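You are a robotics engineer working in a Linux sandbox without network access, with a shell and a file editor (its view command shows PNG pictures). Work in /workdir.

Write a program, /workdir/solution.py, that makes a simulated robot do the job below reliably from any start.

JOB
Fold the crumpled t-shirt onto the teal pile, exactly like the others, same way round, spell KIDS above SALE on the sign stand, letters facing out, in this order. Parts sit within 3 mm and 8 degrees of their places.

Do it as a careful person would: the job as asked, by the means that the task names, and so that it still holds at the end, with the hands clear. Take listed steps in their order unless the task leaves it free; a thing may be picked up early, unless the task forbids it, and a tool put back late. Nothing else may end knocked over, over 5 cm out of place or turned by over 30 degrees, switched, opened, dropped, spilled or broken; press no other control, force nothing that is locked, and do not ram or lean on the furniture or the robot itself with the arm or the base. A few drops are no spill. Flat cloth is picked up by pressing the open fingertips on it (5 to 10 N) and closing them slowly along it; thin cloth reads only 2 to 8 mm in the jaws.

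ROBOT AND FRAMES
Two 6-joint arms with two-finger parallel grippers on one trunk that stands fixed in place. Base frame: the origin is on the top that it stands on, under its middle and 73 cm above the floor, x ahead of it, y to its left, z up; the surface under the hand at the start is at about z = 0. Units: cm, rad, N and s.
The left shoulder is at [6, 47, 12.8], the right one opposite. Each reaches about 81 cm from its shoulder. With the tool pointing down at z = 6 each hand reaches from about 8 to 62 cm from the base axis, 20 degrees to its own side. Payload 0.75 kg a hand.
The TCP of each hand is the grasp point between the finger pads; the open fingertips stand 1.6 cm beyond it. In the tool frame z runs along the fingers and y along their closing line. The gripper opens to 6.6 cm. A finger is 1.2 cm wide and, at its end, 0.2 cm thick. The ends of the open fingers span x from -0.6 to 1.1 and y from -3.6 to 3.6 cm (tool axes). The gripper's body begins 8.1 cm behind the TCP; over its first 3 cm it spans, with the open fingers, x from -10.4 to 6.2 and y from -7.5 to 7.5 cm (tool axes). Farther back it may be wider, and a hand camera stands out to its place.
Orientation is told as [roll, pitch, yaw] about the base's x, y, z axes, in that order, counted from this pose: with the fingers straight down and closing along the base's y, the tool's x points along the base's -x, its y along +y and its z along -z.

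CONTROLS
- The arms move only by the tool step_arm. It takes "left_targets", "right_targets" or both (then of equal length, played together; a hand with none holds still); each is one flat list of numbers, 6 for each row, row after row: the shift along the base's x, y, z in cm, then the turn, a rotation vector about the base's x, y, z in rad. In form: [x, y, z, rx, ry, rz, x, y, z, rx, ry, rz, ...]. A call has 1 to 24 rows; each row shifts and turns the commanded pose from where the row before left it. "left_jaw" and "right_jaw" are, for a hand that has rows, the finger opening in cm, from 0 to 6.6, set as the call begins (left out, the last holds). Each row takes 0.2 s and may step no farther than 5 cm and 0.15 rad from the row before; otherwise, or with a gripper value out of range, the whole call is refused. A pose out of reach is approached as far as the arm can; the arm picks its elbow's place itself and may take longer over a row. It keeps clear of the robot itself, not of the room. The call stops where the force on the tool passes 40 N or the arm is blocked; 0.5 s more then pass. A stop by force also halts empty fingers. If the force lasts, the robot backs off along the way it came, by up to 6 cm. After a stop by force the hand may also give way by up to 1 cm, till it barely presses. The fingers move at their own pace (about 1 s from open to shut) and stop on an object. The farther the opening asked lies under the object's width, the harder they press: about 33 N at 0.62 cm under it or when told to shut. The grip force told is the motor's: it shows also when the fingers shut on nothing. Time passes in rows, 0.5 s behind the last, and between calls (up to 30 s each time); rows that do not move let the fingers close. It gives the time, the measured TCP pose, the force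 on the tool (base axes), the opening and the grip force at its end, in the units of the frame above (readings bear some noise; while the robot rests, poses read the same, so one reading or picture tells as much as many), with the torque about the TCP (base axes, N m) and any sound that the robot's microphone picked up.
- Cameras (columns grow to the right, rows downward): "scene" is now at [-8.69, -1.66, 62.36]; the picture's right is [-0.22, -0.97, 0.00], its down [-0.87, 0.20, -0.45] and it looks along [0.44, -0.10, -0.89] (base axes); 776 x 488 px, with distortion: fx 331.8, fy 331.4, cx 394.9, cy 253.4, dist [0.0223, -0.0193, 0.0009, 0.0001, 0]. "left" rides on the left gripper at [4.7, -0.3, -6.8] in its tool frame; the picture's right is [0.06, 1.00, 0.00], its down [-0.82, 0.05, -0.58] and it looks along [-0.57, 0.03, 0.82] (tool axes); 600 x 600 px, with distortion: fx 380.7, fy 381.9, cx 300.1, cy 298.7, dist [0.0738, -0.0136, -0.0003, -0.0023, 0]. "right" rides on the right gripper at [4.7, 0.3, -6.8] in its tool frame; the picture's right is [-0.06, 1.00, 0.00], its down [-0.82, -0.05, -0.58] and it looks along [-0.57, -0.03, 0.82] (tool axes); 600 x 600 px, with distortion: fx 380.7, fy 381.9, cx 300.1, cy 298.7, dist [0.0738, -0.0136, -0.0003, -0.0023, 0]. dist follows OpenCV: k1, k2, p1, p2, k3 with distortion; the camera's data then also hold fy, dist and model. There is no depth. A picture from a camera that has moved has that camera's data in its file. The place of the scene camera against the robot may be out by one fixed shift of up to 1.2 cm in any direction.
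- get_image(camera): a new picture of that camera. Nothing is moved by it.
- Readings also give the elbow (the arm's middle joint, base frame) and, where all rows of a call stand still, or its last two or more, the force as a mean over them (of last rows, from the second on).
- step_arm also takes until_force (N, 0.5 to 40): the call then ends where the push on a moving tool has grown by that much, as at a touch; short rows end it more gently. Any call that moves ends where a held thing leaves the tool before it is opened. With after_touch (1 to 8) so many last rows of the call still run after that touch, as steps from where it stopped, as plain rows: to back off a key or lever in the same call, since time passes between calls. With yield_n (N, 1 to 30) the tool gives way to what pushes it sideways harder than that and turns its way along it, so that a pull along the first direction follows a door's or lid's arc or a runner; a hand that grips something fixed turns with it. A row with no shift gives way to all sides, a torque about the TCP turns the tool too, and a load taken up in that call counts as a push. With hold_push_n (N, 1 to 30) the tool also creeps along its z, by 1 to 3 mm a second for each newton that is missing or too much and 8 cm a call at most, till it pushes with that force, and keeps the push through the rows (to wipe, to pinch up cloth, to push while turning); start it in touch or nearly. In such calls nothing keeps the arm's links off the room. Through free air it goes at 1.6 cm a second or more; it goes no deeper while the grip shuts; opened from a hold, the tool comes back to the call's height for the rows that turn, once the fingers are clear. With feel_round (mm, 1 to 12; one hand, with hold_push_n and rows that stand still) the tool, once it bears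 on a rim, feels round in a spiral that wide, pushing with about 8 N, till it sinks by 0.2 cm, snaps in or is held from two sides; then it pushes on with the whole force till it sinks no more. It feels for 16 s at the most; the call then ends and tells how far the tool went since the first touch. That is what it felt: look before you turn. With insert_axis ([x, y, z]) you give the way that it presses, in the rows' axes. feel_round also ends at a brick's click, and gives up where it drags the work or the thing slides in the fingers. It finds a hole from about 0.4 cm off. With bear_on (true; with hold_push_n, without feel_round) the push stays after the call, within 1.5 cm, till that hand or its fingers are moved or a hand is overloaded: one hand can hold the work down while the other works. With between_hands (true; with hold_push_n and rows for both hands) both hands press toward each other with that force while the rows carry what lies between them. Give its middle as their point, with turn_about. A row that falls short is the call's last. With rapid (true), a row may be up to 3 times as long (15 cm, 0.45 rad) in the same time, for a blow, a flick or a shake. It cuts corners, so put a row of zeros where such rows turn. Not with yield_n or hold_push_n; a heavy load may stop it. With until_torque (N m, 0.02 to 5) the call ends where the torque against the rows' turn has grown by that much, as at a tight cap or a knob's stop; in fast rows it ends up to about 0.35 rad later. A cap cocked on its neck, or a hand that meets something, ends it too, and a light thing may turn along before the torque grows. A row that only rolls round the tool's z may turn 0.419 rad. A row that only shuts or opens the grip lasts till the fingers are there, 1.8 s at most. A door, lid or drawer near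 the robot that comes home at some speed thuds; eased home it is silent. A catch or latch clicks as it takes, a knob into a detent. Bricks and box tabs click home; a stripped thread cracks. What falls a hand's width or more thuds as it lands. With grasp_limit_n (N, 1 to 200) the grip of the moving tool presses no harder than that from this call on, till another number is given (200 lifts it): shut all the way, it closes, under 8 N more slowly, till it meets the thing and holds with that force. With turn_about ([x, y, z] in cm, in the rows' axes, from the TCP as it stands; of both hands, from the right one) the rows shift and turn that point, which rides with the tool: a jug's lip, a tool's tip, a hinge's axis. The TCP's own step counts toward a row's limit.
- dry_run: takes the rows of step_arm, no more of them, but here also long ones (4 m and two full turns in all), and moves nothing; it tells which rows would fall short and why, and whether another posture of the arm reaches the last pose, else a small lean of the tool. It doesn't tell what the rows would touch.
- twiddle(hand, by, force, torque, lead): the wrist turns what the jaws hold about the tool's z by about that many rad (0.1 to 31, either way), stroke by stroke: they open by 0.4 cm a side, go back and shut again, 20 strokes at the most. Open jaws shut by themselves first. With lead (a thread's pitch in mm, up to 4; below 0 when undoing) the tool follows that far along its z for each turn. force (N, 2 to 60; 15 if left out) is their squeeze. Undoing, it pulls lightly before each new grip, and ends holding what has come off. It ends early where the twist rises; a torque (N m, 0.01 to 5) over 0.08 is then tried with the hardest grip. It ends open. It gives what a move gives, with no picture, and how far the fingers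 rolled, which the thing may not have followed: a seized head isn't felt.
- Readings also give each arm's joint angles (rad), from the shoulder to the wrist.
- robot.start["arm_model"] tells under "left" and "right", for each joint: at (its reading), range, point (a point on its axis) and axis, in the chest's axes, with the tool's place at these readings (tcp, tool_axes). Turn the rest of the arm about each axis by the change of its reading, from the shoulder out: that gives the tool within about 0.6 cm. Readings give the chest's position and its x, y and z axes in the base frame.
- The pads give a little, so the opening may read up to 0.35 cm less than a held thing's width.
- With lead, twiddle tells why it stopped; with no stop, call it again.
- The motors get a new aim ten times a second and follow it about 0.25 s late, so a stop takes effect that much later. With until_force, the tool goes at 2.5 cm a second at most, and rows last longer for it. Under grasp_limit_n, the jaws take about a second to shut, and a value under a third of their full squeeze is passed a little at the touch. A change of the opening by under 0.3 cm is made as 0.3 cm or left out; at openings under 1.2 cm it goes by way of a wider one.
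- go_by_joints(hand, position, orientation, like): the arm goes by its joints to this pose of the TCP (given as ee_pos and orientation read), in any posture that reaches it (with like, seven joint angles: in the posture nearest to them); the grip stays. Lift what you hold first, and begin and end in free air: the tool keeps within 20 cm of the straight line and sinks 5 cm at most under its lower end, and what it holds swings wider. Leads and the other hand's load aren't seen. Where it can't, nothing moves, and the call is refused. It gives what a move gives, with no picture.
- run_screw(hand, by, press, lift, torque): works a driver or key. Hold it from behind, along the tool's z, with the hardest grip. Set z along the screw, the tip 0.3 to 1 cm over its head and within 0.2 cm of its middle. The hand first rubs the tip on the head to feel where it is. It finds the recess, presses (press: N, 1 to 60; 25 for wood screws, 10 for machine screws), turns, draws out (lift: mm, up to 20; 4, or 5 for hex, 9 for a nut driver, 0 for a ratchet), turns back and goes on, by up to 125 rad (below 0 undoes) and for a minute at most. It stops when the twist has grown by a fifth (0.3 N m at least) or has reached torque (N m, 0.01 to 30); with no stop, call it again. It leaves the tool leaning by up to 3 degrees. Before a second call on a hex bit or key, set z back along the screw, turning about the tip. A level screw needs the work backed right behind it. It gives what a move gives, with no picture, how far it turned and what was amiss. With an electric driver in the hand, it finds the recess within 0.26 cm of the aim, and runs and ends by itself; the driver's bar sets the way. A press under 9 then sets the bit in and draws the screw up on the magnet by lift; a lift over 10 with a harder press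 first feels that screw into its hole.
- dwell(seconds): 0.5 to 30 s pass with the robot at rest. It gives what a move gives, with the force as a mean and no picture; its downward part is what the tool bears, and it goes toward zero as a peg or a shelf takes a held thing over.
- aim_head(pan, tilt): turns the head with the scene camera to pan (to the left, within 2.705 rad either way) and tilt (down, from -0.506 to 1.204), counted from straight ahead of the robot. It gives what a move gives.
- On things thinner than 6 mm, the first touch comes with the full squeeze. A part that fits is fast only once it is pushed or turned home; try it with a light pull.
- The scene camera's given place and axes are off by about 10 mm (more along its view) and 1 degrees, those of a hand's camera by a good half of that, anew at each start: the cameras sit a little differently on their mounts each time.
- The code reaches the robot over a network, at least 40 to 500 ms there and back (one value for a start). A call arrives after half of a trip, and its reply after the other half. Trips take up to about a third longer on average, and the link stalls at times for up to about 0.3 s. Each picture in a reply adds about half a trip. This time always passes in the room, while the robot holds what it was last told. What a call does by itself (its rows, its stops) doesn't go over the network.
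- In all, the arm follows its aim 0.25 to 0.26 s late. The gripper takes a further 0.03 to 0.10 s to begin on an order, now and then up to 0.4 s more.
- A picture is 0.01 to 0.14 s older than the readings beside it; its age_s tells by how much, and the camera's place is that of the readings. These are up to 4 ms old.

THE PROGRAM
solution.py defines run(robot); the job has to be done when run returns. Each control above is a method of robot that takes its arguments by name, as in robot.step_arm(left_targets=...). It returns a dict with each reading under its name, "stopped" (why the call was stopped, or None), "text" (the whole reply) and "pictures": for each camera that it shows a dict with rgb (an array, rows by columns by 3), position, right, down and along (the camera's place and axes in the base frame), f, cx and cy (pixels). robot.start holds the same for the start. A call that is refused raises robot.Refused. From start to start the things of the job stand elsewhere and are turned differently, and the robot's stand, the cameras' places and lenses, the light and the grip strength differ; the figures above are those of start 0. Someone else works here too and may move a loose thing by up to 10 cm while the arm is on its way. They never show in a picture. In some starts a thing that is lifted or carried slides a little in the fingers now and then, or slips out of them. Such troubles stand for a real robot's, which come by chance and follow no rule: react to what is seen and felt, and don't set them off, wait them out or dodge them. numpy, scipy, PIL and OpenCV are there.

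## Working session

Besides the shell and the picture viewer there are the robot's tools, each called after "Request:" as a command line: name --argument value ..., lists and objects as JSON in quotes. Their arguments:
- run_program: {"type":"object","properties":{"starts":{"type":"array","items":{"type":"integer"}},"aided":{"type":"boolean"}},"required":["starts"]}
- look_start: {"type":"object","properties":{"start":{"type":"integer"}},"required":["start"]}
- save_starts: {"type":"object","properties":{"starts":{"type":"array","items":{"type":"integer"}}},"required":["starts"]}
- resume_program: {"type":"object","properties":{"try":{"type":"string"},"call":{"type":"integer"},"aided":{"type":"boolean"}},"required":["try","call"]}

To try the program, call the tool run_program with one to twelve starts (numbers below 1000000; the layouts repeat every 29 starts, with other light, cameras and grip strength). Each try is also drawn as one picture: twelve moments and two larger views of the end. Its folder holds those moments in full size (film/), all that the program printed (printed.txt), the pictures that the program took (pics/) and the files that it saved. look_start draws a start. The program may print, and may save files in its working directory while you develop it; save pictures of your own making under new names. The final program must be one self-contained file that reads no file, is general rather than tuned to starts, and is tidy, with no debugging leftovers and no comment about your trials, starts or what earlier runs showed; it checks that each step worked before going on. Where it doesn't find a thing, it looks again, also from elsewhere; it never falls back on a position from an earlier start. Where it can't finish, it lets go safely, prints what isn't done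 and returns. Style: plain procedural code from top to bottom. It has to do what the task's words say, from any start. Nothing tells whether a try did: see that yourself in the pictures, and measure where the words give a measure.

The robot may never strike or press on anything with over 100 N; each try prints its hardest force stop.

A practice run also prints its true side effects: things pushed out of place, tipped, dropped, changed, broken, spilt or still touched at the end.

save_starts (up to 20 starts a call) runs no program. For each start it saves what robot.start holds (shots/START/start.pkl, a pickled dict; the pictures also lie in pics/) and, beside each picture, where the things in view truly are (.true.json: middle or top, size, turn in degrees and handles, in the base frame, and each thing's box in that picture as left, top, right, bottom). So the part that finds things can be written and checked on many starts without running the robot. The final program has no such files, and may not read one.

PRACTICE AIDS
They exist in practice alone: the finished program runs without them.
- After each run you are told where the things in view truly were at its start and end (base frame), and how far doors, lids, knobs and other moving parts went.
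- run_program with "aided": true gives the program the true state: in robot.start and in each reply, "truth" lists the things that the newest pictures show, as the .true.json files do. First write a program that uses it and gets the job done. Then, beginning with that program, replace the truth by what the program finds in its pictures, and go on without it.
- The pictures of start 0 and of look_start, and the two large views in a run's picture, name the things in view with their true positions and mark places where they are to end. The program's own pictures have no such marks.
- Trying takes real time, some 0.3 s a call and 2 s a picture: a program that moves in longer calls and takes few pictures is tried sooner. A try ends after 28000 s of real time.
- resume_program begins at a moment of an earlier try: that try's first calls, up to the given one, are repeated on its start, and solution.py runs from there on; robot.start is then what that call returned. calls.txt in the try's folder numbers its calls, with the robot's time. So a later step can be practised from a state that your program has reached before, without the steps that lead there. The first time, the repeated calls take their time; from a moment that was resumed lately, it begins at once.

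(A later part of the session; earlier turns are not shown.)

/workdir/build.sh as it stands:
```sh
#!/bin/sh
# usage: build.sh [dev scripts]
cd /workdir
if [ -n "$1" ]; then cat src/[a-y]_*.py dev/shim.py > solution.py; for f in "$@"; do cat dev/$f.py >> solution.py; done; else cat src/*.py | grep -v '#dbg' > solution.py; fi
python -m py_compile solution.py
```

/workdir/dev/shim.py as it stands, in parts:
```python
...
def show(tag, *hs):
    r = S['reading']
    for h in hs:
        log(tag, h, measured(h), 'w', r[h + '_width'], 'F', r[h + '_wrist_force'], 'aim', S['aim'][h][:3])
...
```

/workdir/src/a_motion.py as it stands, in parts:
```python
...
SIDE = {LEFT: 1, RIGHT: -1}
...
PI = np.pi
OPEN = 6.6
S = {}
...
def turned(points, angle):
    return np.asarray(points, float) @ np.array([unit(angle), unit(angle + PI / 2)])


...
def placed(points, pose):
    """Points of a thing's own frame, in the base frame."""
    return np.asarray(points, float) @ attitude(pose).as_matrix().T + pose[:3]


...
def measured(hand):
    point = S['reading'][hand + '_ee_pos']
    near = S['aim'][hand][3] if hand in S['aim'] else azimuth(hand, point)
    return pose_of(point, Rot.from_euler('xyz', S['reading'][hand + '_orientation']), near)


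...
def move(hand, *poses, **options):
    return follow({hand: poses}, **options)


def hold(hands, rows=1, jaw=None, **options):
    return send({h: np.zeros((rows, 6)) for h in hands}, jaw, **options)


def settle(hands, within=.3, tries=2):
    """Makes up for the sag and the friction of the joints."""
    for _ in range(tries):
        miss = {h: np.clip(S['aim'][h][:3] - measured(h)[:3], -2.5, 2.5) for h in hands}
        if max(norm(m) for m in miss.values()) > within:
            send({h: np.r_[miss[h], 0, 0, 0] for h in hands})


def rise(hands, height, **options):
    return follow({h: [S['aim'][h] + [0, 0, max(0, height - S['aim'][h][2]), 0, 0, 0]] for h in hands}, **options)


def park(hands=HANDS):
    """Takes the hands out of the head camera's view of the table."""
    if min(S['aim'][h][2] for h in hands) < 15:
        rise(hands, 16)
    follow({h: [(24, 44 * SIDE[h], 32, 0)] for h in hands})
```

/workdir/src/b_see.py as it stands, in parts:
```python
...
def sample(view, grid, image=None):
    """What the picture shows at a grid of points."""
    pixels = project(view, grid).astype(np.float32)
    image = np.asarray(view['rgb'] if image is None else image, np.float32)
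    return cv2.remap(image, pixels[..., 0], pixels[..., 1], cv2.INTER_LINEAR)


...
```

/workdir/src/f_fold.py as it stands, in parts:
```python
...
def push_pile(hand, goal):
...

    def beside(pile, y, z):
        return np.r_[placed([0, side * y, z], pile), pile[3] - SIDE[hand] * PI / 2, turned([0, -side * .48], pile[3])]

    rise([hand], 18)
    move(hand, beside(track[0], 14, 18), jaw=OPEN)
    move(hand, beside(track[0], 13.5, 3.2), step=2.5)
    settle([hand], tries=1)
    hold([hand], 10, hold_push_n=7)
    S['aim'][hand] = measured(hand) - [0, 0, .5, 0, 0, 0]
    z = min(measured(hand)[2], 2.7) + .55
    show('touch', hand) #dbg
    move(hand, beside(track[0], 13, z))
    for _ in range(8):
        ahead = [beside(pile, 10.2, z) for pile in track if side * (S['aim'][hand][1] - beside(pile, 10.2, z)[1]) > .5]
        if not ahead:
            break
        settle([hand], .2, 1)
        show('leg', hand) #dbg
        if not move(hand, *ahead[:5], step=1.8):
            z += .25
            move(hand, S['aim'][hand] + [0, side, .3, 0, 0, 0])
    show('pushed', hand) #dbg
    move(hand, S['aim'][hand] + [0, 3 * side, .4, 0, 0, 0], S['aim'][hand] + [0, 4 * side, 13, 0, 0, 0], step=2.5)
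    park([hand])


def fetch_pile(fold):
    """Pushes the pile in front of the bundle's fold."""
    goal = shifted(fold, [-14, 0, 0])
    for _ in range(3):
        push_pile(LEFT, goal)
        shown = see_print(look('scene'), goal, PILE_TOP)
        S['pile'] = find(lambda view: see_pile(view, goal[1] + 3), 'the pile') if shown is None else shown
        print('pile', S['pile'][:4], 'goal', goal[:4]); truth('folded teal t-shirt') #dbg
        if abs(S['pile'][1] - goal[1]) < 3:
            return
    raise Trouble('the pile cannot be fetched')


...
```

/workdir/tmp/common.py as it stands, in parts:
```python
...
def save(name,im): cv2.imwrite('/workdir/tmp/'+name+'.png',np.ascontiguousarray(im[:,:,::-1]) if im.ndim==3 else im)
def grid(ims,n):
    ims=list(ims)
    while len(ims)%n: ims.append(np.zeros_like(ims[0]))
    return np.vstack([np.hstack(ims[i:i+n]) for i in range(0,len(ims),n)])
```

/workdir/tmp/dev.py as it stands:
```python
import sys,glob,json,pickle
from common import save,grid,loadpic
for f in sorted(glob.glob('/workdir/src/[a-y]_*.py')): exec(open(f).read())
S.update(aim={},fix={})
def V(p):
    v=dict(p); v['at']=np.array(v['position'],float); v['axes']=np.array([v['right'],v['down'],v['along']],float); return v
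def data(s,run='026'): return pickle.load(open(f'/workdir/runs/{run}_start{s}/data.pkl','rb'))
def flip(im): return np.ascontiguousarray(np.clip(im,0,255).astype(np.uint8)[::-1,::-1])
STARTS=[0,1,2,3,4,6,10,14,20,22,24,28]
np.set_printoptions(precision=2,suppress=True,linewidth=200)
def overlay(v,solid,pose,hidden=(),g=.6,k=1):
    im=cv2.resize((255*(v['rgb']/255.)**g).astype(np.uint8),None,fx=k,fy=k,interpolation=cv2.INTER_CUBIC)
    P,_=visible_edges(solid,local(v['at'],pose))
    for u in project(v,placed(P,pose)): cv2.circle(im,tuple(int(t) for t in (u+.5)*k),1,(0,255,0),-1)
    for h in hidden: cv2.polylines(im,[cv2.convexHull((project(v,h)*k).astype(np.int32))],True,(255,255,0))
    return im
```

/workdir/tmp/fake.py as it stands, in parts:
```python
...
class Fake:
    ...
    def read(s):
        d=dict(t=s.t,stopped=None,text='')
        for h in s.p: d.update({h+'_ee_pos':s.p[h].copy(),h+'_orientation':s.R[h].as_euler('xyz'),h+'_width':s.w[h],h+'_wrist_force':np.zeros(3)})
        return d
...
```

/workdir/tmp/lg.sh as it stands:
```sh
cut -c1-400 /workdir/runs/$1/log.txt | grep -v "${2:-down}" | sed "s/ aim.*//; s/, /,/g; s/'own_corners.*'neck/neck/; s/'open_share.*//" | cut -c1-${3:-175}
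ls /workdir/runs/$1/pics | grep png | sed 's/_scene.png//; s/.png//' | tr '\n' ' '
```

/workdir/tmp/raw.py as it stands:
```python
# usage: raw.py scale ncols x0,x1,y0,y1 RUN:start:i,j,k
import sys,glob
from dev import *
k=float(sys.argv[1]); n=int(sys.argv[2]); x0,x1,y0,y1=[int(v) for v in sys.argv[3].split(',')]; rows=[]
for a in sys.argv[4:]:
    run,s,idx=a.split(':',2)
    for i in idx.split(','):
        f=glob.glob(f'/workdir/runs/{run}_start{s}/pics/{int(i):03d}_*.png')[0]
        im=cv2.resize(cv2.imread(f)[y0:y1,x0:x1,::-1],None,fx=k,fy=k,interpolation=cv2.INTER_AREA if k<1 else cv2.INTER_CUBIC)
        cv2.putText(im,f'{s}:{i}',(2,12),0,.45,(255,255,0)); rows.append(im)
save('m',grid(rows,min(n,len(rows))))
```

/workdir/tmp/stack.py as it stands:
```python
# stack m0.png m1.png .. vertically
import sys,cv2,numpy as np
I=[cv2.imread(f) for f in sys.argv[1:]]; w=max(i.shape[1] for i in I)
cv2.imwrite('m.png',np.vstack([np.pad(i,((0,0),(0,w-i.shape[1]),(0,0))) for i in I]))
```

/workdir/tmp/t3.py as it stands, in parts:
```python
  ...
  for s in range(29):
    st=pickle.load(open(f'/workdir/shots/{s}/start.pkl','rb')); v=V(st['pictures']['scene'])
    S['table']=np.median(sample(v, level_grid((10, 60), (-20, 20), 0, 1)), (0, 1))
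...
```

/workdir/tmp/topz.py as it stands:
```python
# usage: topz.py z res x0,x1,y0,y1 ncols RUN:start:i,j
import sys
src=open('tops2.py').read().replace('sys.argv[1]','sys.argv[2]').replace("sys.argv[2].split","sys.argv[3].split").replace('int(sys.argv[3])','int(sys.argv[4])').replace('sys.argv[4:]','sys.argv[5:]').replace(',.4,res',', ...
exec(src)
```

Request:
resume_program --try "050_start3" --call 305

```text
start 3: the program ran to its end; ended at 520 s after 36 calls; force stops 1, the hardest at 40 N; side effects: none; picture: runs/051_start3/film.png
truly, at the start (base frame, cm): teal t-shirt middle [32.8, -4.9, 3.0], its own corners (two of the hem, then the upper outer ends) [[32.0, 2.2, 0.2], [32.6, -3.3, 0.1], [22.6, -8.5, 0.1], [40.3, 1.1, 0.1]], the middle of its top edge [30.1, -13.6, 0.4], 20% lying open; sign stand middle [36.2, 25.8, 2.7], turned -87.0 degrees; letter block middle [39.9, -35.4, 2.0], turned -87.0 degrees; letter block middle [33.1, -40.6, 2.0], turned -87.0 degrees; letter block middle [39.9, -45.8, 2.0], turned -99.0 degrees; letter block middle [33.1, -30.2, 2.0], turned -83.0 degrees; letter block middle [27.8, -43.1, 1.5], turned -61.0 degrees; letter block middle [39.9, -40.6, 2.0], turned -83.0 degrees; letter block middle [33.1, -35.4, 2.0], turned -99.0 degrees; letter block middle [39.9, -30.2, 2.0], turned -99.0 degrees; folded teal t-shirt middle [31.9, 46.6, 3.1], turned -88.0 degrees; folded teal t-shirt middle [32.3, 46.3, 1.0], turned -89.0 degrees; letter tray middle [36.5, -38.0, 0.6], turned -90.0 degrees; sorting tub middle [56.5, 42.0, 3.0], turned -90.0 degrees; orange shorts middle [56.7, -42.9, 3.6], its own corners (two of the hem, then the upper outer ends) [[61.5, -46.9, 0.5], [59.5, -35.9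, 0.5], [61.8, -34.2, 3.0], [65.8, -47.2, 0.9]], the middle of its top edge [57.5, -34.4, 4.9], 19% lying open; sorting tub middle [56.5, -42.0, 3.0], turned -90.0 degrees
truly, at the end (base frame, cm): teal t-shirt middle [30.9, 48.0, 5.5], its own corners (two of the hem, then the upper outer ends) [[37.5, 48.3, 5.0], [32.8, 46.3, 5.0], [36.5, 42.2, 6.2], [32.4, 54.0, 5.3]], the middle of its top edge [42.7, 48.5, 4.4], 32% lying open; sign stand middle [10.8, 27.9, 2.7], turned -90.0 degrees; letter block middle [39.9, -35.4, 2.0], turned -87.0 degrees; letter block middle [33.1, -40.6, 2.0], turned -87.0 degrees; letter block middle [39.9, -45.8, 2.0], turned -99.0 degrees; letter block middle [33.1, -30.2, 2.0], turned -83.0 degrees; letter block middle [27.8, -43.1, 1.5], turned -61.0 degrees; letter block middle [39.9, -40.6, 2.0], turned -83.0 degrees; letter block middle [33.1, -35.4, 2.0], turned -99.0 degrees; letter block middle [39.9, -30.2, 2.0], turned -99.0 degrees; folded teal t-shirt middle [32.5, 47.1, 3.1], turned -89.0 degrees; folded teal t-shirt middle [32.7, 45.6, 1.0], turned -92.0 degrees; letter tray middle [36.5, -38.0, 0.6], turned -90.0 degrees; sorting tub middle [56.5, 42.0, 3.0], turned -90.0 degrees; orange shorts middle [56.7, -42.9, 3.6], its own corners (two of the hem, then the upper outer ends) [[61.5, -46.9, 0.5], [59.5, -35.9, 0.5], [61.8, -34.2, 3.0], [65.8, -47.2, 0.9]], the middle of its top edge [57.5, -34.4, 4.9], 19% lying open
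```

```bash
cd /workdir/tmp && sh lg.sh 051_start3 xxx 230; python topz.py 5.5 0.1 10,56,-24,64 2 051:3:1:
```

```text
[477] touch right [23.59,-18.82,1.81,1.4,0.07,0.49] w 6.52 F [-6.7,-9.9,13.3]
[479] leg right [23.76,-18.46,2.47,1.42,0.07,0.46] w 6.61 F [-0.8,-0.8,-3.0]
[483] leg right [27.72,2.0,3.41,1.38,0.11,0.5] w 6.58 F [0.1,-5.2,17.9]
[485] STOP stopped in row 6 (right hand): F at 40 N  [] [29.22,9.2,3.41,1.41,0.11,0.5]
[486] leg right [28.99,7.86,3.23,1.4,0.09,0.48] w 6.61 F [0.2,-0.4,-3.2]
[487] pushed right [29.07,9.69,3.77,1.39,0.08,0.47] w 6.61 F [-2.5,-7.6,-0.4]
[493] pile [33.59,19.49,0.0,-0.28] home [32.64,45.92,0.0,0.03]
[503] touch left [31.49,6.58,1.28,-1.72,0.07,0.47] w 6.58 F [2.3,-8.7,8.1]
[504] leg left [31.81,6.74,1.99,-1.7,0.05,0.48] w 6.58 F [-3.4,5.5,0.1]
[508] leg left [34.2,18.2,1.73,-1.53,-0.05,0.49] w 6.58 F [1.7,-3.0,-3.1]
[511] leg left [33.94,28.58,2.51,-1.49,-0.05,0.47] w 6.61 F [-0.7,-8.0,13.0]
[513] pushed left [33.12,35.37,2.47,-1.55,-0.02,0.47] w 6.58 F [1.3,-7.6,9.5]
[519] pile [33.2,47.44,0.0,-0.16] home [32.64,45.92,0.0,0.03]
356 373 374 390 391 392 
```

View /workdir/tmp/m.png

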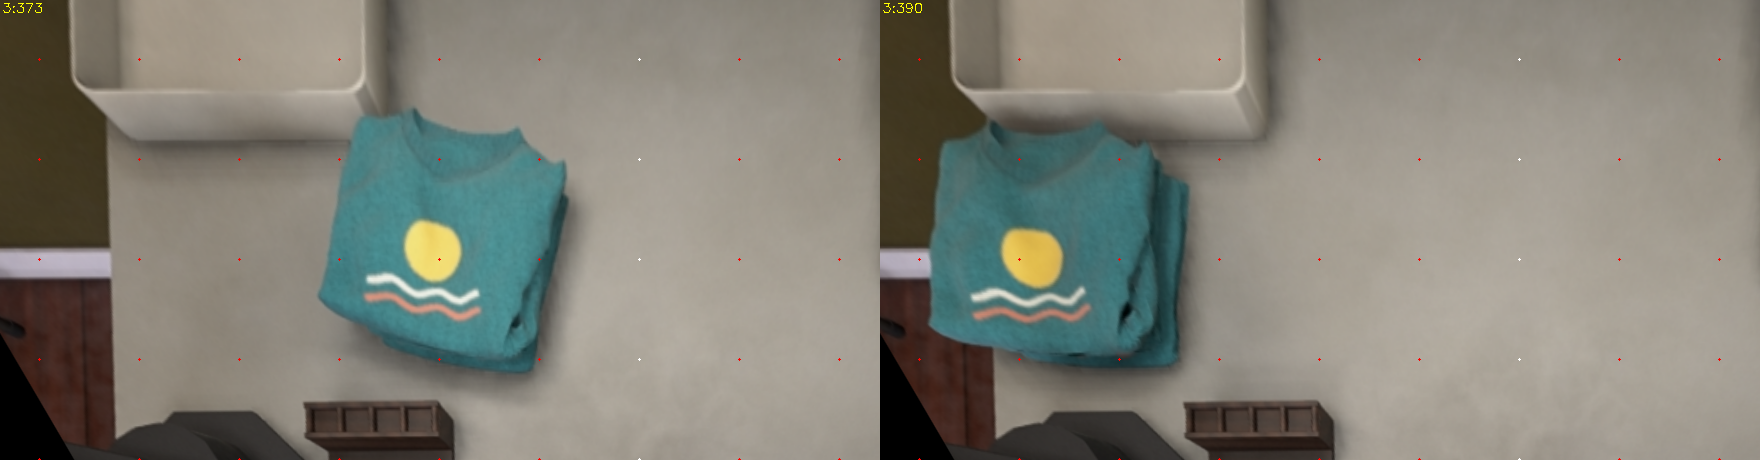

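```bash
cd /workdir && cat runs/051_start3/log.txt | cut -c1-220; cat runs/051_start3/stops.txt | cut -c1-600 | head -30; grep -n "STOP\|pushed" runs/046_start3/log.txt | cut -c1-250;  head -c 1500 runs/046_start3/stops.txt; grep -n "touch\|pushed" runs/050_start3/log.txt; ls runs/051_start3 runs/051_start3/film
```

```text
[477] touch right [23.59, -18.82, 1.81, 1.4, 0.07, 0.49] w 6.52 F [-6.7, -9.9, 13.3] aim [23.59, -18.82, 1.31]
[479] leg right [23.76, -18.46, 2.47, 1.42, 0.07, 0.46] w 6.61 F [-0.8, -0.8, -3.0] aim [23.73, -18.57, 2.36]
[483] leg right [27.72, 2.0, 3.41, 1.38, 0.11, 0.5] w 6.58 F [0.1, -5.2, 17.9] aim [26.99, 1.49, 2.36]
[485] STOP stopped in row 6 (right hand): F at 40 N  [] [29.22, 9.2, 3.41, 1.41, 0.11, 0.5]
[486] leg right [28.99, 7.86, 3.23, 1.4, 0.09, 0.48] w 6.61 F [0.2, -0.4, -3.2] aim [29.22, 8.2, 3.71]
[487] pushed right [29.07, 9.69, 3.77, 1.39, 0.08, 0.47] w 6.61 F [-2.5, -7.6, -0.4] aim [28.72, 10.04, 2.61]
[493] pile [33.59, 19.49, 0.0, -0.28] home [32.64, 45.92, 0.0, 0.03]
[503] touch left [31.49, 6.58, 1.28, -1.72, 0.07, 0.47] w 6.58 F [2.3, -8.7, 8.1] aim [31.49, 6.58, 0.78]
[504] leg left [31.81, 6.74, 1.99, -1.7, 0.05, 0.48] w 6.58 F [-3.4, 5.5, 0.1] aim [31.79, 6.61, 1.83]
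[508] leg left [34.2, 18.2, 1.73, -1.53, -0.05, 0.49] w 6.58 F [1.7, -3.0, -3.1] aim [34.34, 18.07, 1.83]
[511] leg left [33.94, 28.58, 2.51, -1.49, -0.05, 0.47] w 6.61 F [-0.7, -8.0, 13.0] aim [33.96, 29.14, 1.83]
[513] pushed left [33.12, 35.37, 2.47, -1.55, -0.02, 0.47] w 6.58 F [1.3, -7.6, 9.5] aim [32.91, 35.73, 1.83]
[519] pile [33.2, 47.44, 0.0, -0.16] home [32.64, 45.92, 0.0, 0.03]
t: 484.8
left_ee_pos: [24.1, 43.6, 32.16]
left_orientation: [-0.014, 0.01, -0.007]
left_wrist_force: [0.1, 0.3, 0.5]
left_ft_torque: [-0.04, 0.01, -0.03]
left_width: 3.16
left_finger_force: 0.0
left_joint angles: [0.168, -0.515, 0.0, 1.737, 0.017, 1.929, 0.166]
left_elbow: [-3.5, 48.6, 41.79]
right_ee_pos: [29.22, 9.2, 3.41]
right_orientation: [-0.026, -0.515, 1.414]
right_wrist_force: [3.0, 7.7, 2.5]
right_ft_torque: [-0.12, -0.08, 0.05]
right_width: 6.61
right_finger_force: 0.2
right_joint angles: [1.145, 0.681, 0.0, 1.288, 0.169, 0.677, -0.367]
right_elbow: [15.7, -25.62, 32.39]
right joints allow a turn about the tool's z of: [3.316, -2.618]
chest position: [0.01, -0.01, 12.81]
chest axes: [[1.0, 0.0, 0.0], [0.0, 1.0, 0.0], [0.0, 0.0, 1.0]]
head pan, tilt: [0.002, 0.951]
stops so far: 5, the hardest at 40 N
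stopped in row 6 (right hand): the force on the tool passed its limit at 40 N (the readings are from after the stop); the commanded pose is now the measured one
1:[423] STOP stopped in row 22 (left hand): F at 40 N  [] [31.64, 29.42, 2.56, 1.43, -0.08, -0.41]
2:[427] STOP stopped in row 9 (left hand): F at 40 N  [] [28.94, 21.13, 2.59, 1.44, -0.07, -0.43]
3:[429] STOP stopped in row 6 (left hand): F at 40 N  [] [28.01, 17.2, 2.66, 1.49, -0.05, -0.45]
4:[432] STOP stopped in row 8 (left hand): F at 40 N  [] [26.49, 11.4, 2.7, 1.57, -0.02, -0.44]
5:[435] pushed left [24.27, 3.67, 2.64, 1.69, 0.05, -0.44] w 6.61 F [-1.7, 4.1, 0.2] aim [24.29, 2.84, 2.6]
t: 423.4
left_ee_pos: [31.64, 29.42, 2.56]
left_orientation: [0.019, 0.42, 1.436]
left_wrist_force: [1.6, -0.2, -0.5]
left_ft_torque: [0.04, -0.09, 0.03]
left_width: 6.61
left_finger_force: 0.1
left_joint angles: [0.339, 0.065, 0.0, 2.309, 0.602, 0.794, 1.337]
left_elbow: [13.42, 44.38, 42.41]
right_ee_pos: [24.39, -43.7, 32.97]
right_orientation: [0.017, -0.007, 0.023]
right_wrist_force: [0.5, -1.0, -0.8]
right_ft_torque: [0.03, -0.04, 0.04]
right_width: 3.22
right_finger_force: 0.1
right_joint angles: [0.161, -0.508, 0.0, 1.702, 0.017, 1.939, 0.143]
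right_elbow: [-3.3, -48.48, 41.9]
left joints allow a turn about the tool's z of: [4.363, -1.571]
chest position: [0.01, -0.01, 12.81]
chest axes: [[1.0, 0.0, 0.0], [0.0, 1.0, 0.0], [0.0, 0.0, 1.0]]
head pan, tilt: [0.002, 0.951]
stops so far: 1, the hardest at 40 N
stopped in row 22 (left hand): the force on the tool passed its limit at 40 N (the readings are from after the stop); the commanded pose is now the measured one
t: 426.6
left_ee_pos: [28.94, 21.13, 2.59]
left_orientation: [0.014, 0.435, 1.445]
left_wrist_force: [1.8, 0.8, 5.0]
left_ft_torque: [0.03, -0.1, 0.01]
left_width: 6.55
left_finger_force: 0.0
left_joint angles: [0.627, 0.099, 0.0, 2.265, 0.646, 0.677, 1.578]
left_elbow: [13.19, 41.79, 42.09]
right_ee_pos: [24.39, -43.71, 32.99]
right_orientation: [0.016, -0.007, 0.023]
right_wrist_force: [0.8, -0.4, -0.4]
right_ft_torque: [0.02, 0.02, 0.03]
right_width: 3.22
right_finger_force: 0.0
right_joint angles: [0.161,13:[476] touch right [23.69, -18.93, 2.98, 1.43, 0.05, 0.47] w 6.61 F [0.9, -1.5, 3.1] aim [23.69, -18.93, 2.48]
14:[484] pushed right [29.11, 10.28, 3.84, 1.41, 0.08, 0.47] w 6.61 F [-2.4, -6.4, 2.7] aim [28.72, 10.04, 3.7]
runs/051_start3:
S.pkl
calls.txt
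film
film.png
log.txt
pics
printed.txt
solution.py
stops.txt

runs/051_start3/film:
00_441s.png
01_465s.png
02_468s.png
03_468s.png
04_493s.png
05_493s.png
06_493s.png
07_519s.png
08_519s.png
09_519s.png
10_520s.png
11_520s.png
```

View /workdir/runs/051_start3/film.png

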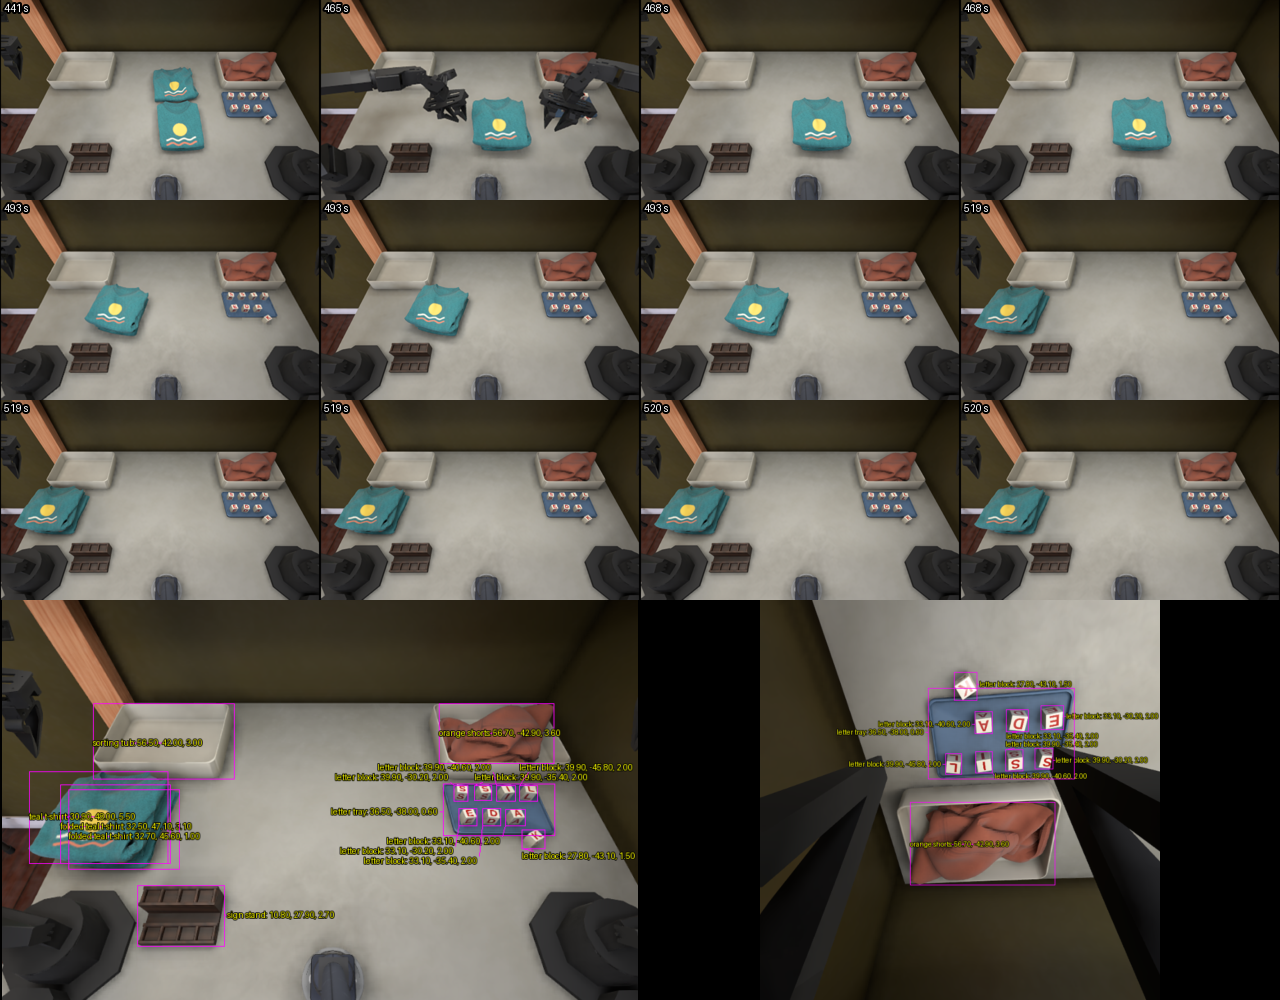

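```bash
cd /workdir/tmp && cat > t5.py <<'EOF'
from dev import *
# side view of the fingers from the head: resample on the plane of the nearer finger
out=[]
for s in (0,1,2,5,8,9):
    st=pickle.load(open(f'/workdir/shots/{s}/start.pkl','rb')); v=V(st['pictures']['scene'])
    S['reading']=st; S['aim']={}
    for h in HANDS:
        p=measured(h)
        a,b=np.meshgrid(np.arange(-8,12,.05),np.arange(14,-4,-.05))
        g=placed(np.stack([a,np.full_like(a,-SIDE[h]*3.3),b],-1),p)
        if abs(p[1])>22:
            im=np.clip(255*(sample(v,g)/255)**.5,0,255).astype(np.uint8)
            for x in range(-8,12,2):
                for z in range(-4,14,2): cv2.circle(im,(int((x+8)/.05),int((14-z)/.05)),1,(255,0,0) if x else (0,255,0),-1)
            cv2.putText(im,f'{s} {h} {p[:3].round()}',(2,12),0,.45,(255,255,0)); out.append(im)
save('m',grid(out[:4],4))
EOF
python t5.py; python raw.py 2 2 200,776,100,400 037:3:$(ls ../runs/037_start3/pics | grep scene.png | sed 's/_.*//' | tail -4 | head -1 | sed 's/^0*//') >/dev/null 2>&1; cp m.png m1.png; python t5.py; cp m.png m0.png; python stack.py m0.png m1.png
```

```text
(no output)
```

View /workdir/tmp/m.png

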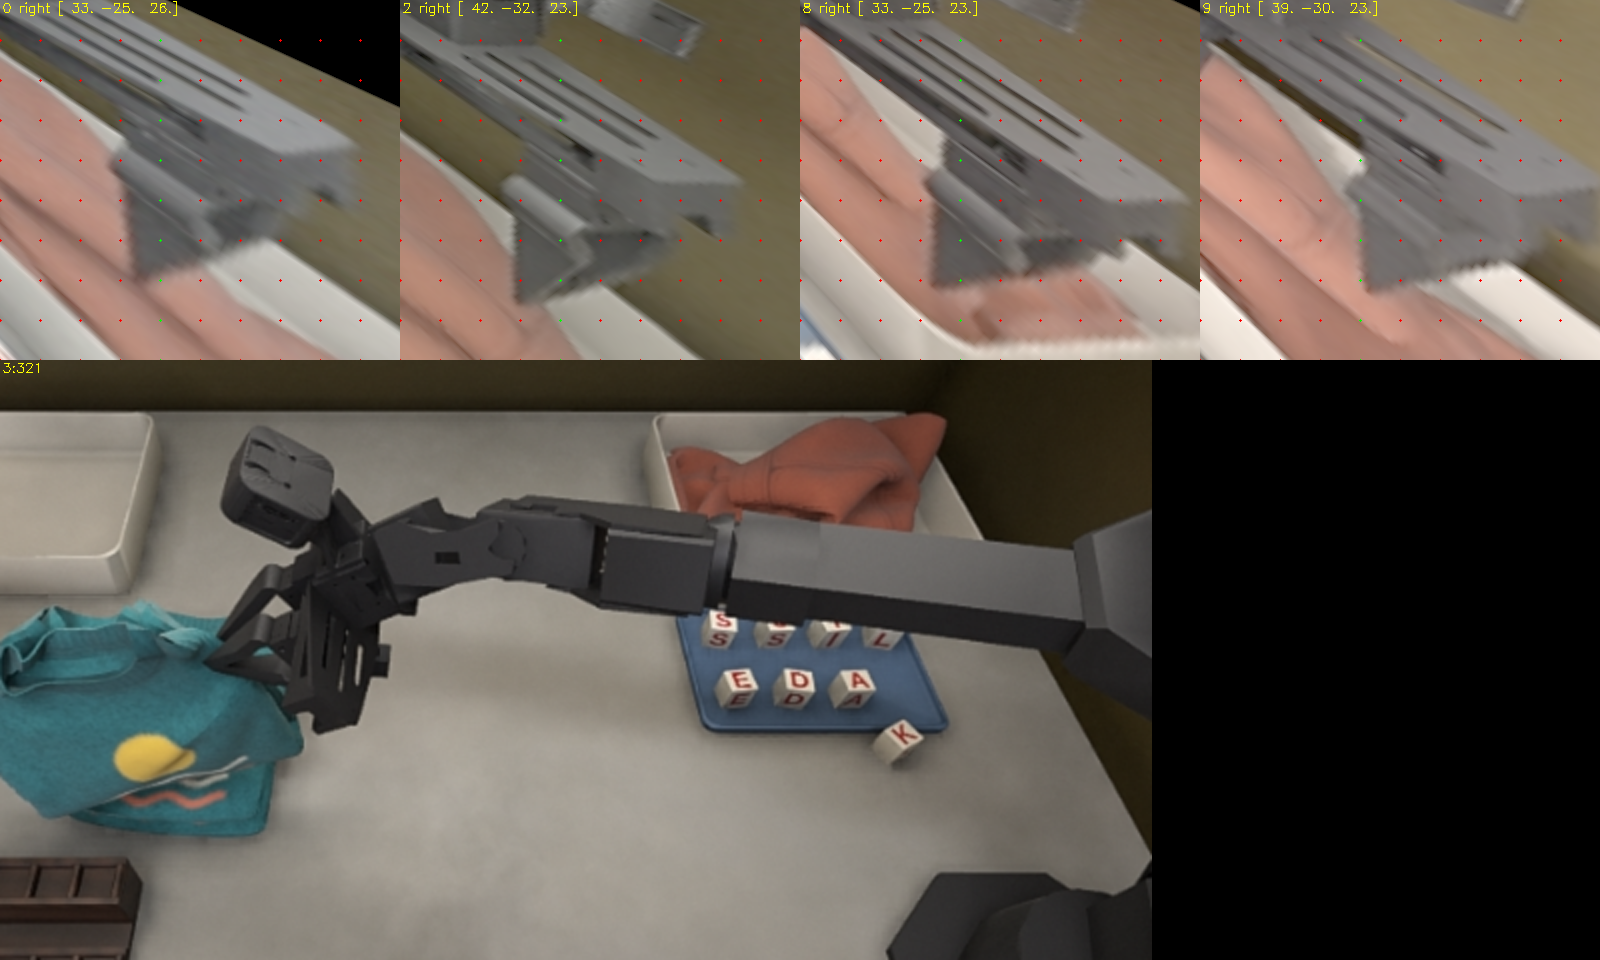

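```bash
cd /workdir; python - <<'EOF'
s=open('src/f_fold.py').read()
a=s.index("    def beside(pile, y, z):"); b=s.index("def fetch_pile")
s=s[:a]+'''    def beside(pile, y, z):
        return np.r_[placed([0, side * y, z], pile), pile[3] + side * PI / 2, turned([0, -side * .27], pile[3])]

    # The table ends close to the pile's left, so on that side its height is felt farther along.
    spot = track[9] if side > 0 else track[0]
    rise([hand], 18)
    move(hand, beside(spot, 13.5, 18), jaw=OPEN)
    move(hand, beside(spot, 13.5, 3.2), step=2.5)
    hold([hand], 10, hold_push_n=6)
    S['aim'][hand] = measured(hand) - [0, 0, .5, 0, 0, 0]
    z = min(measured(hand)[2], 2.7) + .5
    show('touch', hand) #dbg
    if side > 0:
        move(hand, beside(spot, 13.5, 14), beside(track[0], 13.5, 14))
    move(hand, beside(track[0], 13.5, z), step=2.5)
    settle([hand], .2)
    show('start', hand) #dbg
    move(hand, beside(track[0], 9, z), step=1.5)
    for _ in range(8):
        ahead = [beside(pile, 10.6, S['aim'][hand][2]) for pile in track if side * (S['aim'][hand][1] - beside(pile, 10.6, z)[1]) > .5]
        show('leg', hand) #dbg
        if not ahead:
            break
        if not move(hand, *ahead[:4], step=1.5, hold_push_n=2):
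            move(hand, S['aim'][hand] + [0, side, .3, 0, 0, 0])
    move(hand, S['aim'][hand] + [0, 3 * side, 1.5, 0, 0, 0], S['aim'][hand] + [0, 4 * side, 13, 0, 0, 0], step=2.5)
    park([hand])


'''+s[b:]
open('src/f_fold.py','w').write(s)
EOF
./build.sh st3 p7
```

```text
(no output)
```

Request:
resume_program --try "050_start3" --call 305

```text
start 3: the program ran to its end; ended at 517 s after 32 calls; force stops 2, the hardest at 40 N; side effects: none; picture: runs/052_start3/film.png
truly, at the start (base frame, cm): teal t-shirt middle [32.8, -4.9, 3.0], its own corners (two of the hem, then the upper outer ends) [[32.0, 2.2, 0.2], [32.6, -3.3, 0.1], [22.6, -8.5, 0.1], [40.3, 1.1, 0.1]], the middle of its top edge [30.1, -13.6, 0.4], 20% lying open; sign stand middle [36.2, 25.8, 2.7], turned -87.0 degrees; letter block middle [39.9, -35.4, 2.0], turned -87.0 degrees; letter block middle [33.1, -40.6, 2.0], turned -87.0 degrees; letter block middle [39.9, -45.8, 2.0], turned -99.0 degrees; letter block middle [33.1, -30.2, 2.0], turned -83.0 degrees; letter block middle [27.8, -43.1, 1.5], turned -61.0 degrees; letter block middle [39.9, -40.6, 2.0], turned -83.0 degrees; letter block middle [33.1, -35.4, 2.0], turned -99.0 degrees; letter block middle [39.9, -30.2, 2.0], turned -99.0 degrees; folded teal t-shirt middle [31.9, 46.6, 3.1], turned -88.0 degrees; folded teal t-shirt middle [32.3, 46.3, 1.0], turned -89.0 degrees; letter tray middle [36.5, -38.0, 0.6], turned -90.0 degrees; sorting tub middle [56.5, 42.0, 3.0], turned -90.0 degrees; orange shorts middle [56.7, -42.9, 3.6], its own corners (two of the hem, then the upper outer ends) [[61.5, -46.9, 0.5], [59.5, -35.9, 0.5], [61.8, -34.2, 3.0], [65.8, -47.2, 0.9]], the middle of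 its top edge [57.5, -34.4, 4.9], 19% lying open; sorting tub middle [56.5, -42.0, 3.0], turned -90.0 degrees
truly, at the end (base frame, cm): teal t-shirt middle [30.6, 46.9, 5.5], its own corners (two of the hem, then the upper outer ends) [[37.2, 47.8, 5.0], [32.6, 45.3, 5.0], [36.6, 41.5, 6.2], [31.7, 53.0, 5.3]], the middle of its top edge [42.3, 48.4, 4.4], 32% lying open; sign stand middle [10.8, 27.9, 2.7], turned -90.0 degrees; letter block middle [39.9, -35.4, 2.0], turned -87.0 degrees; letter block middle [33.1, -40.6, 2.0], turned -87.0 degrees; letter block middle [39.9, -45.8, 2.0], turned -99.0 degrees; letter block middle [33.1, -30.2, 2.0], turned -83.0 degrees; letter block middle [27.8, -43.1, 1.5], turned -61.0 degrees; letter block middle [39.9, -40.6, 2.0], turned -83.0 degrees; letter block middle [33.1, -35.4, 2.0], turned -99.0 degrees; letter block middle [39.9, -30.2, 2.0], turned -99.0 degrees; folded teal t-shirt middle [31.9, 46.9, 3.1], turned -85.0 degrees; folded teal t-shirt middle [32.1, 46.8, 1.0], turned -85.0 degrees; letter tray middle [36.5, -38.0, 0.6], turned -90.0 degrees; sorting tub middle [56.5, 42.0, 3.0], turned -90.0 degrees; orange shorts middle [56.7, -42.9, 3.6], its own corners (two of the hem, then the upper outer ends) [[61.5, -46.9, 0.5], [59.5, -35.9, 0.5], [61.8, -34.2, 3.0], [65.8, -47.2, 0.9]], the middle of its top edge [57.5, -34.4, 4.9], 19% lying open
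```

```bash
cd /workdir/tmp && cut -c1-200 ../runs/052_start3/log.txt; python topz.py 5.5 0.1 10,56,-24,64 2 052:3:1:
```

```text
[476] touch right [23.63, -18.87, 1.57, -1.73, 0.03, 0.24] w 6.58 F [0.4, -3.2, 8.0] aim [23.63, -18.87, 1.07]
[477] start right [23.49, -19.0, 2.07, -1.73, 0.03, 0.25] w 6.61 F [2.1, 3.7, -1.4] aim [23.66, -19.06, 2.07]
[479] leg right [24.0, -15.05, 2.18, -1.73, 0.03, 0.26] w 6.61 F [-2.5, -3.3, 0.0] aim [24.36, -14.62, 2.07]
[481] STOP stopped in row 11 (right hand): F at 40 N  [] [26.54, -2.7, 1.62, -1.78, 0.05, 0.25]
[482] leg right [26.32, -3.7, 1.61, -1.78, 0.04, 0.24] w 6.58 F [2.9, 5.8, -0.4] aim [26.54, -3.7, 1.92]
[484] STOP stopped in row 9 (right hand): F at 40 N  [] [28.17, 4.93, 1.59, -1.77, 0.05, 0.27]
[485] leg right [27.79, 3.98, 1.6, -1.77, 0.05, 0.26] w 6.61 F [3.2, 8.5, 0.8] aim [28.17, 3.93, 1.89]
[487] leg right [28.67, 9.21, 1.75, -1.75, 0.04, 0.26] w 6.61 F [-3.2, -8.9, -0.2] aim [28.65, 9.64, 1.89]
[493] pile [32.46, 19.88, 0.0, -0.21] home [32.64, 45.92, 0.0, 0.03]
[502] touch left [30.9, 7.01, 1.51, -1.69, 0.02, 0.26] w 6.58 F [0.0, -3.0, 10.5] aim [30.9, 7.01, 1.01]
[504] start left [31.19, 6.58, 2.02, -1.66, 0.02, 0.27] w 6.58 F [-3.4, 5.6, 0.6] aim [31.08, 6.46, 2.01]
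[505] leg left [31.59, 10.65, 1.42, -1.66, 0.01, 0.28] w 6.55 F [2.6, -6.0, 2.0] aim [31.54, 10.93, 2.01]
[507] leg left [32.85, 17.67, 1.39, -1.58, -0.01, 0.28] w 6.55 F [2.5, -4.3, 2.2] aim [32.77, 17.95, 2.01]
[509] leg left [33.27, 26.36, 1.29, -1.54, -0.01, 0.27] w 6.55 F [2.7, -2.9, 3.4] aim [33.16, 26.64, 2.01]
[511] leg left [33.04, 35.09, 1.17, -1.53, -0.03, 0.27] w 6.58 F [3.6, -3.6, -0.9] aim [32.92, 35.33, 2.01]
[516] pile [32.43, 47.07, 0.0, 0.02] home [32.64, 45.92, 0.0, 0.03]
```

View /workdir/tmp/m.png

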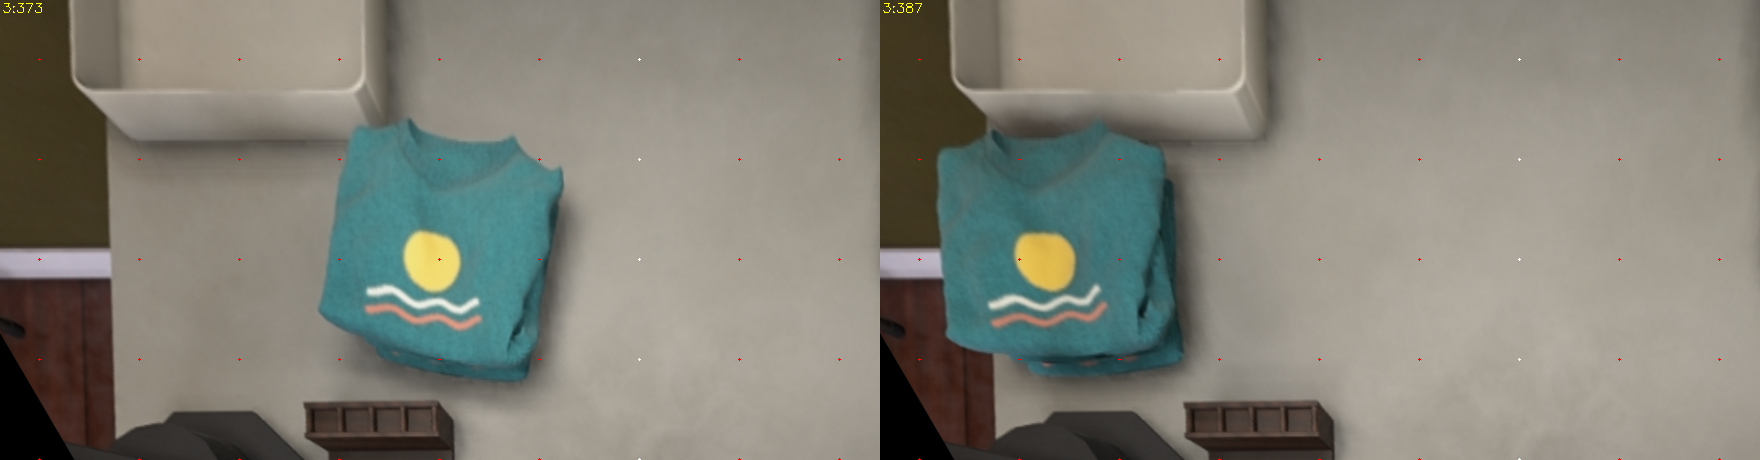

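```bash
cd /workdir/tmp; sh lg.sh 029_start1 | head -40; python tops2.py 0.2 4,66,-44,34 5 029:1:-8:
```

```text
[18] pile [32.43,46.95,0.0,-0.03,0.0,0.0] lane -4.0 {'left': 0,'right': 1}
[32] grip [37.29,26.75,0.1,1.55,-0.02,0.01] 0.75 3.56
[45] hem [36.05,-10.88] -1.01 0.56
[55] nip left [24.6,-0.08,2.22,-1.19,-0.01,-0.01] w 0.48 F [-0.9,2.4,5.5]
[77] nip right [27.32,10.63,2.11,1.21,0.08,0.24] w 0.19 F [-1.3,-6.4,5.8]
[93] nip left [41.35,5.65,1.94,-0.87,0.0,-0.0] w 0.24 F [0.0,0.4,7.7]
[96] sag 43.0 42.32 6.25 1.78
[97] sag 44.78 43.79 5.5 0.22
[102] hem [48.73,0.05] 0.14 0.86
[116] nip right [49.13,-14.98,1.96,0.64,0.01,0.0] w 0.25 F [-1.3,-0.8,7.6]
[119] sag 43.0 42.61 6.5 1.92
[120] sag 44.92 44.13 4.75 0.08
[125] hem [48.72,-6.55] -0.07 0.98
[130] hem [48.71,-6.53] -0.07 0.98
[142] nip left [48.17,6.5,1.78,-0.07,0.09,-0.01] w 0.28 F [-4.0,3.5,5.2]
[142] nip right [46.16,-19.89,1.98,-0.07,0.0,0.0] w 0.34 F [-1.3,-0.8,6.6]
[146] sag 26.5 25.79 0.25 0.0
[160] hem [19.35,-0.38] -3.04 0.98
[173] nip left [20.0,12.59,1.96,0.11,0.0,0.01] w 0.37 F [0.5,1.0,5.8]
[173] nip right [22.57,-13.44,1.85,0.11,-0.0,-0.0] w 0.0 F [-0.8,-0.5,5.5]
[173] the hem cannot be picked up
[178] hem [35.13,-14.62] -1.61 0.98
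[188] nip left [22.22,-11.76,1.79,-1.61,-0.01,-0.2] w 0.38 F [-2.3,7.6,6.1]
[188] nip right [48.37,-12.62,1.9,1.53,-0.0,0.0] w 0.2 F [-1.9,-1.8,6.5]
[193] sag 26.5 24.97 2.0 0.3
[207] hem [59.93,-3.71] -0.1 1.0
[207] pose [22.17,0.28,0.0,-0.1] length 37.89 least 14.82 tips [-37.31,2.88] [-37.62,-3.33]
[207] hem [59.93,-3.73] -0.1 1.0
[220] nip left [32.5,15.16,1.93,-0.88,0.0,-0.01] w 0.55 F [0.6,-1.7,6.3]
[241] nip right [39.44,0.2,1.91,0.95,0.03,0.04] w 0.23 F [-0.1,0.9,7.1]
[257] nip left [34.08,1.59,1.87,-1.02,0.0,-0.0] w 0.25 F [-0.7,0.8,6.6]
[261] sag 37.32 36.67 1.75 0.16
[266] hem [43.63,-11.15] -0.17 0.82
[280] nip right [40.43,-22.18,1.76,0.62,0.0,-0.0] w 0.0 F [0.3,-0.4,6.0]
[293] nip right [40.76,-23.06,1.81,1.21,-0.01,0.0] w 0.0 F [-0.1,0.3,3.5]
[306] nip right [42.1,-22.42,1.76,-0.01,-0.0,-0.01] w 0.0 F [0.1,-1.3,6.9]
[318] nip right [42.08,-22.02,1.78,0.6,0.0,0.0] w 0.0 F [0.1,0.1,5.4]
[323] the cloth cannot be picked up
[328] hem [44.53,-9.19] 0.03 0.83
[331] TROUBLE Late()
```

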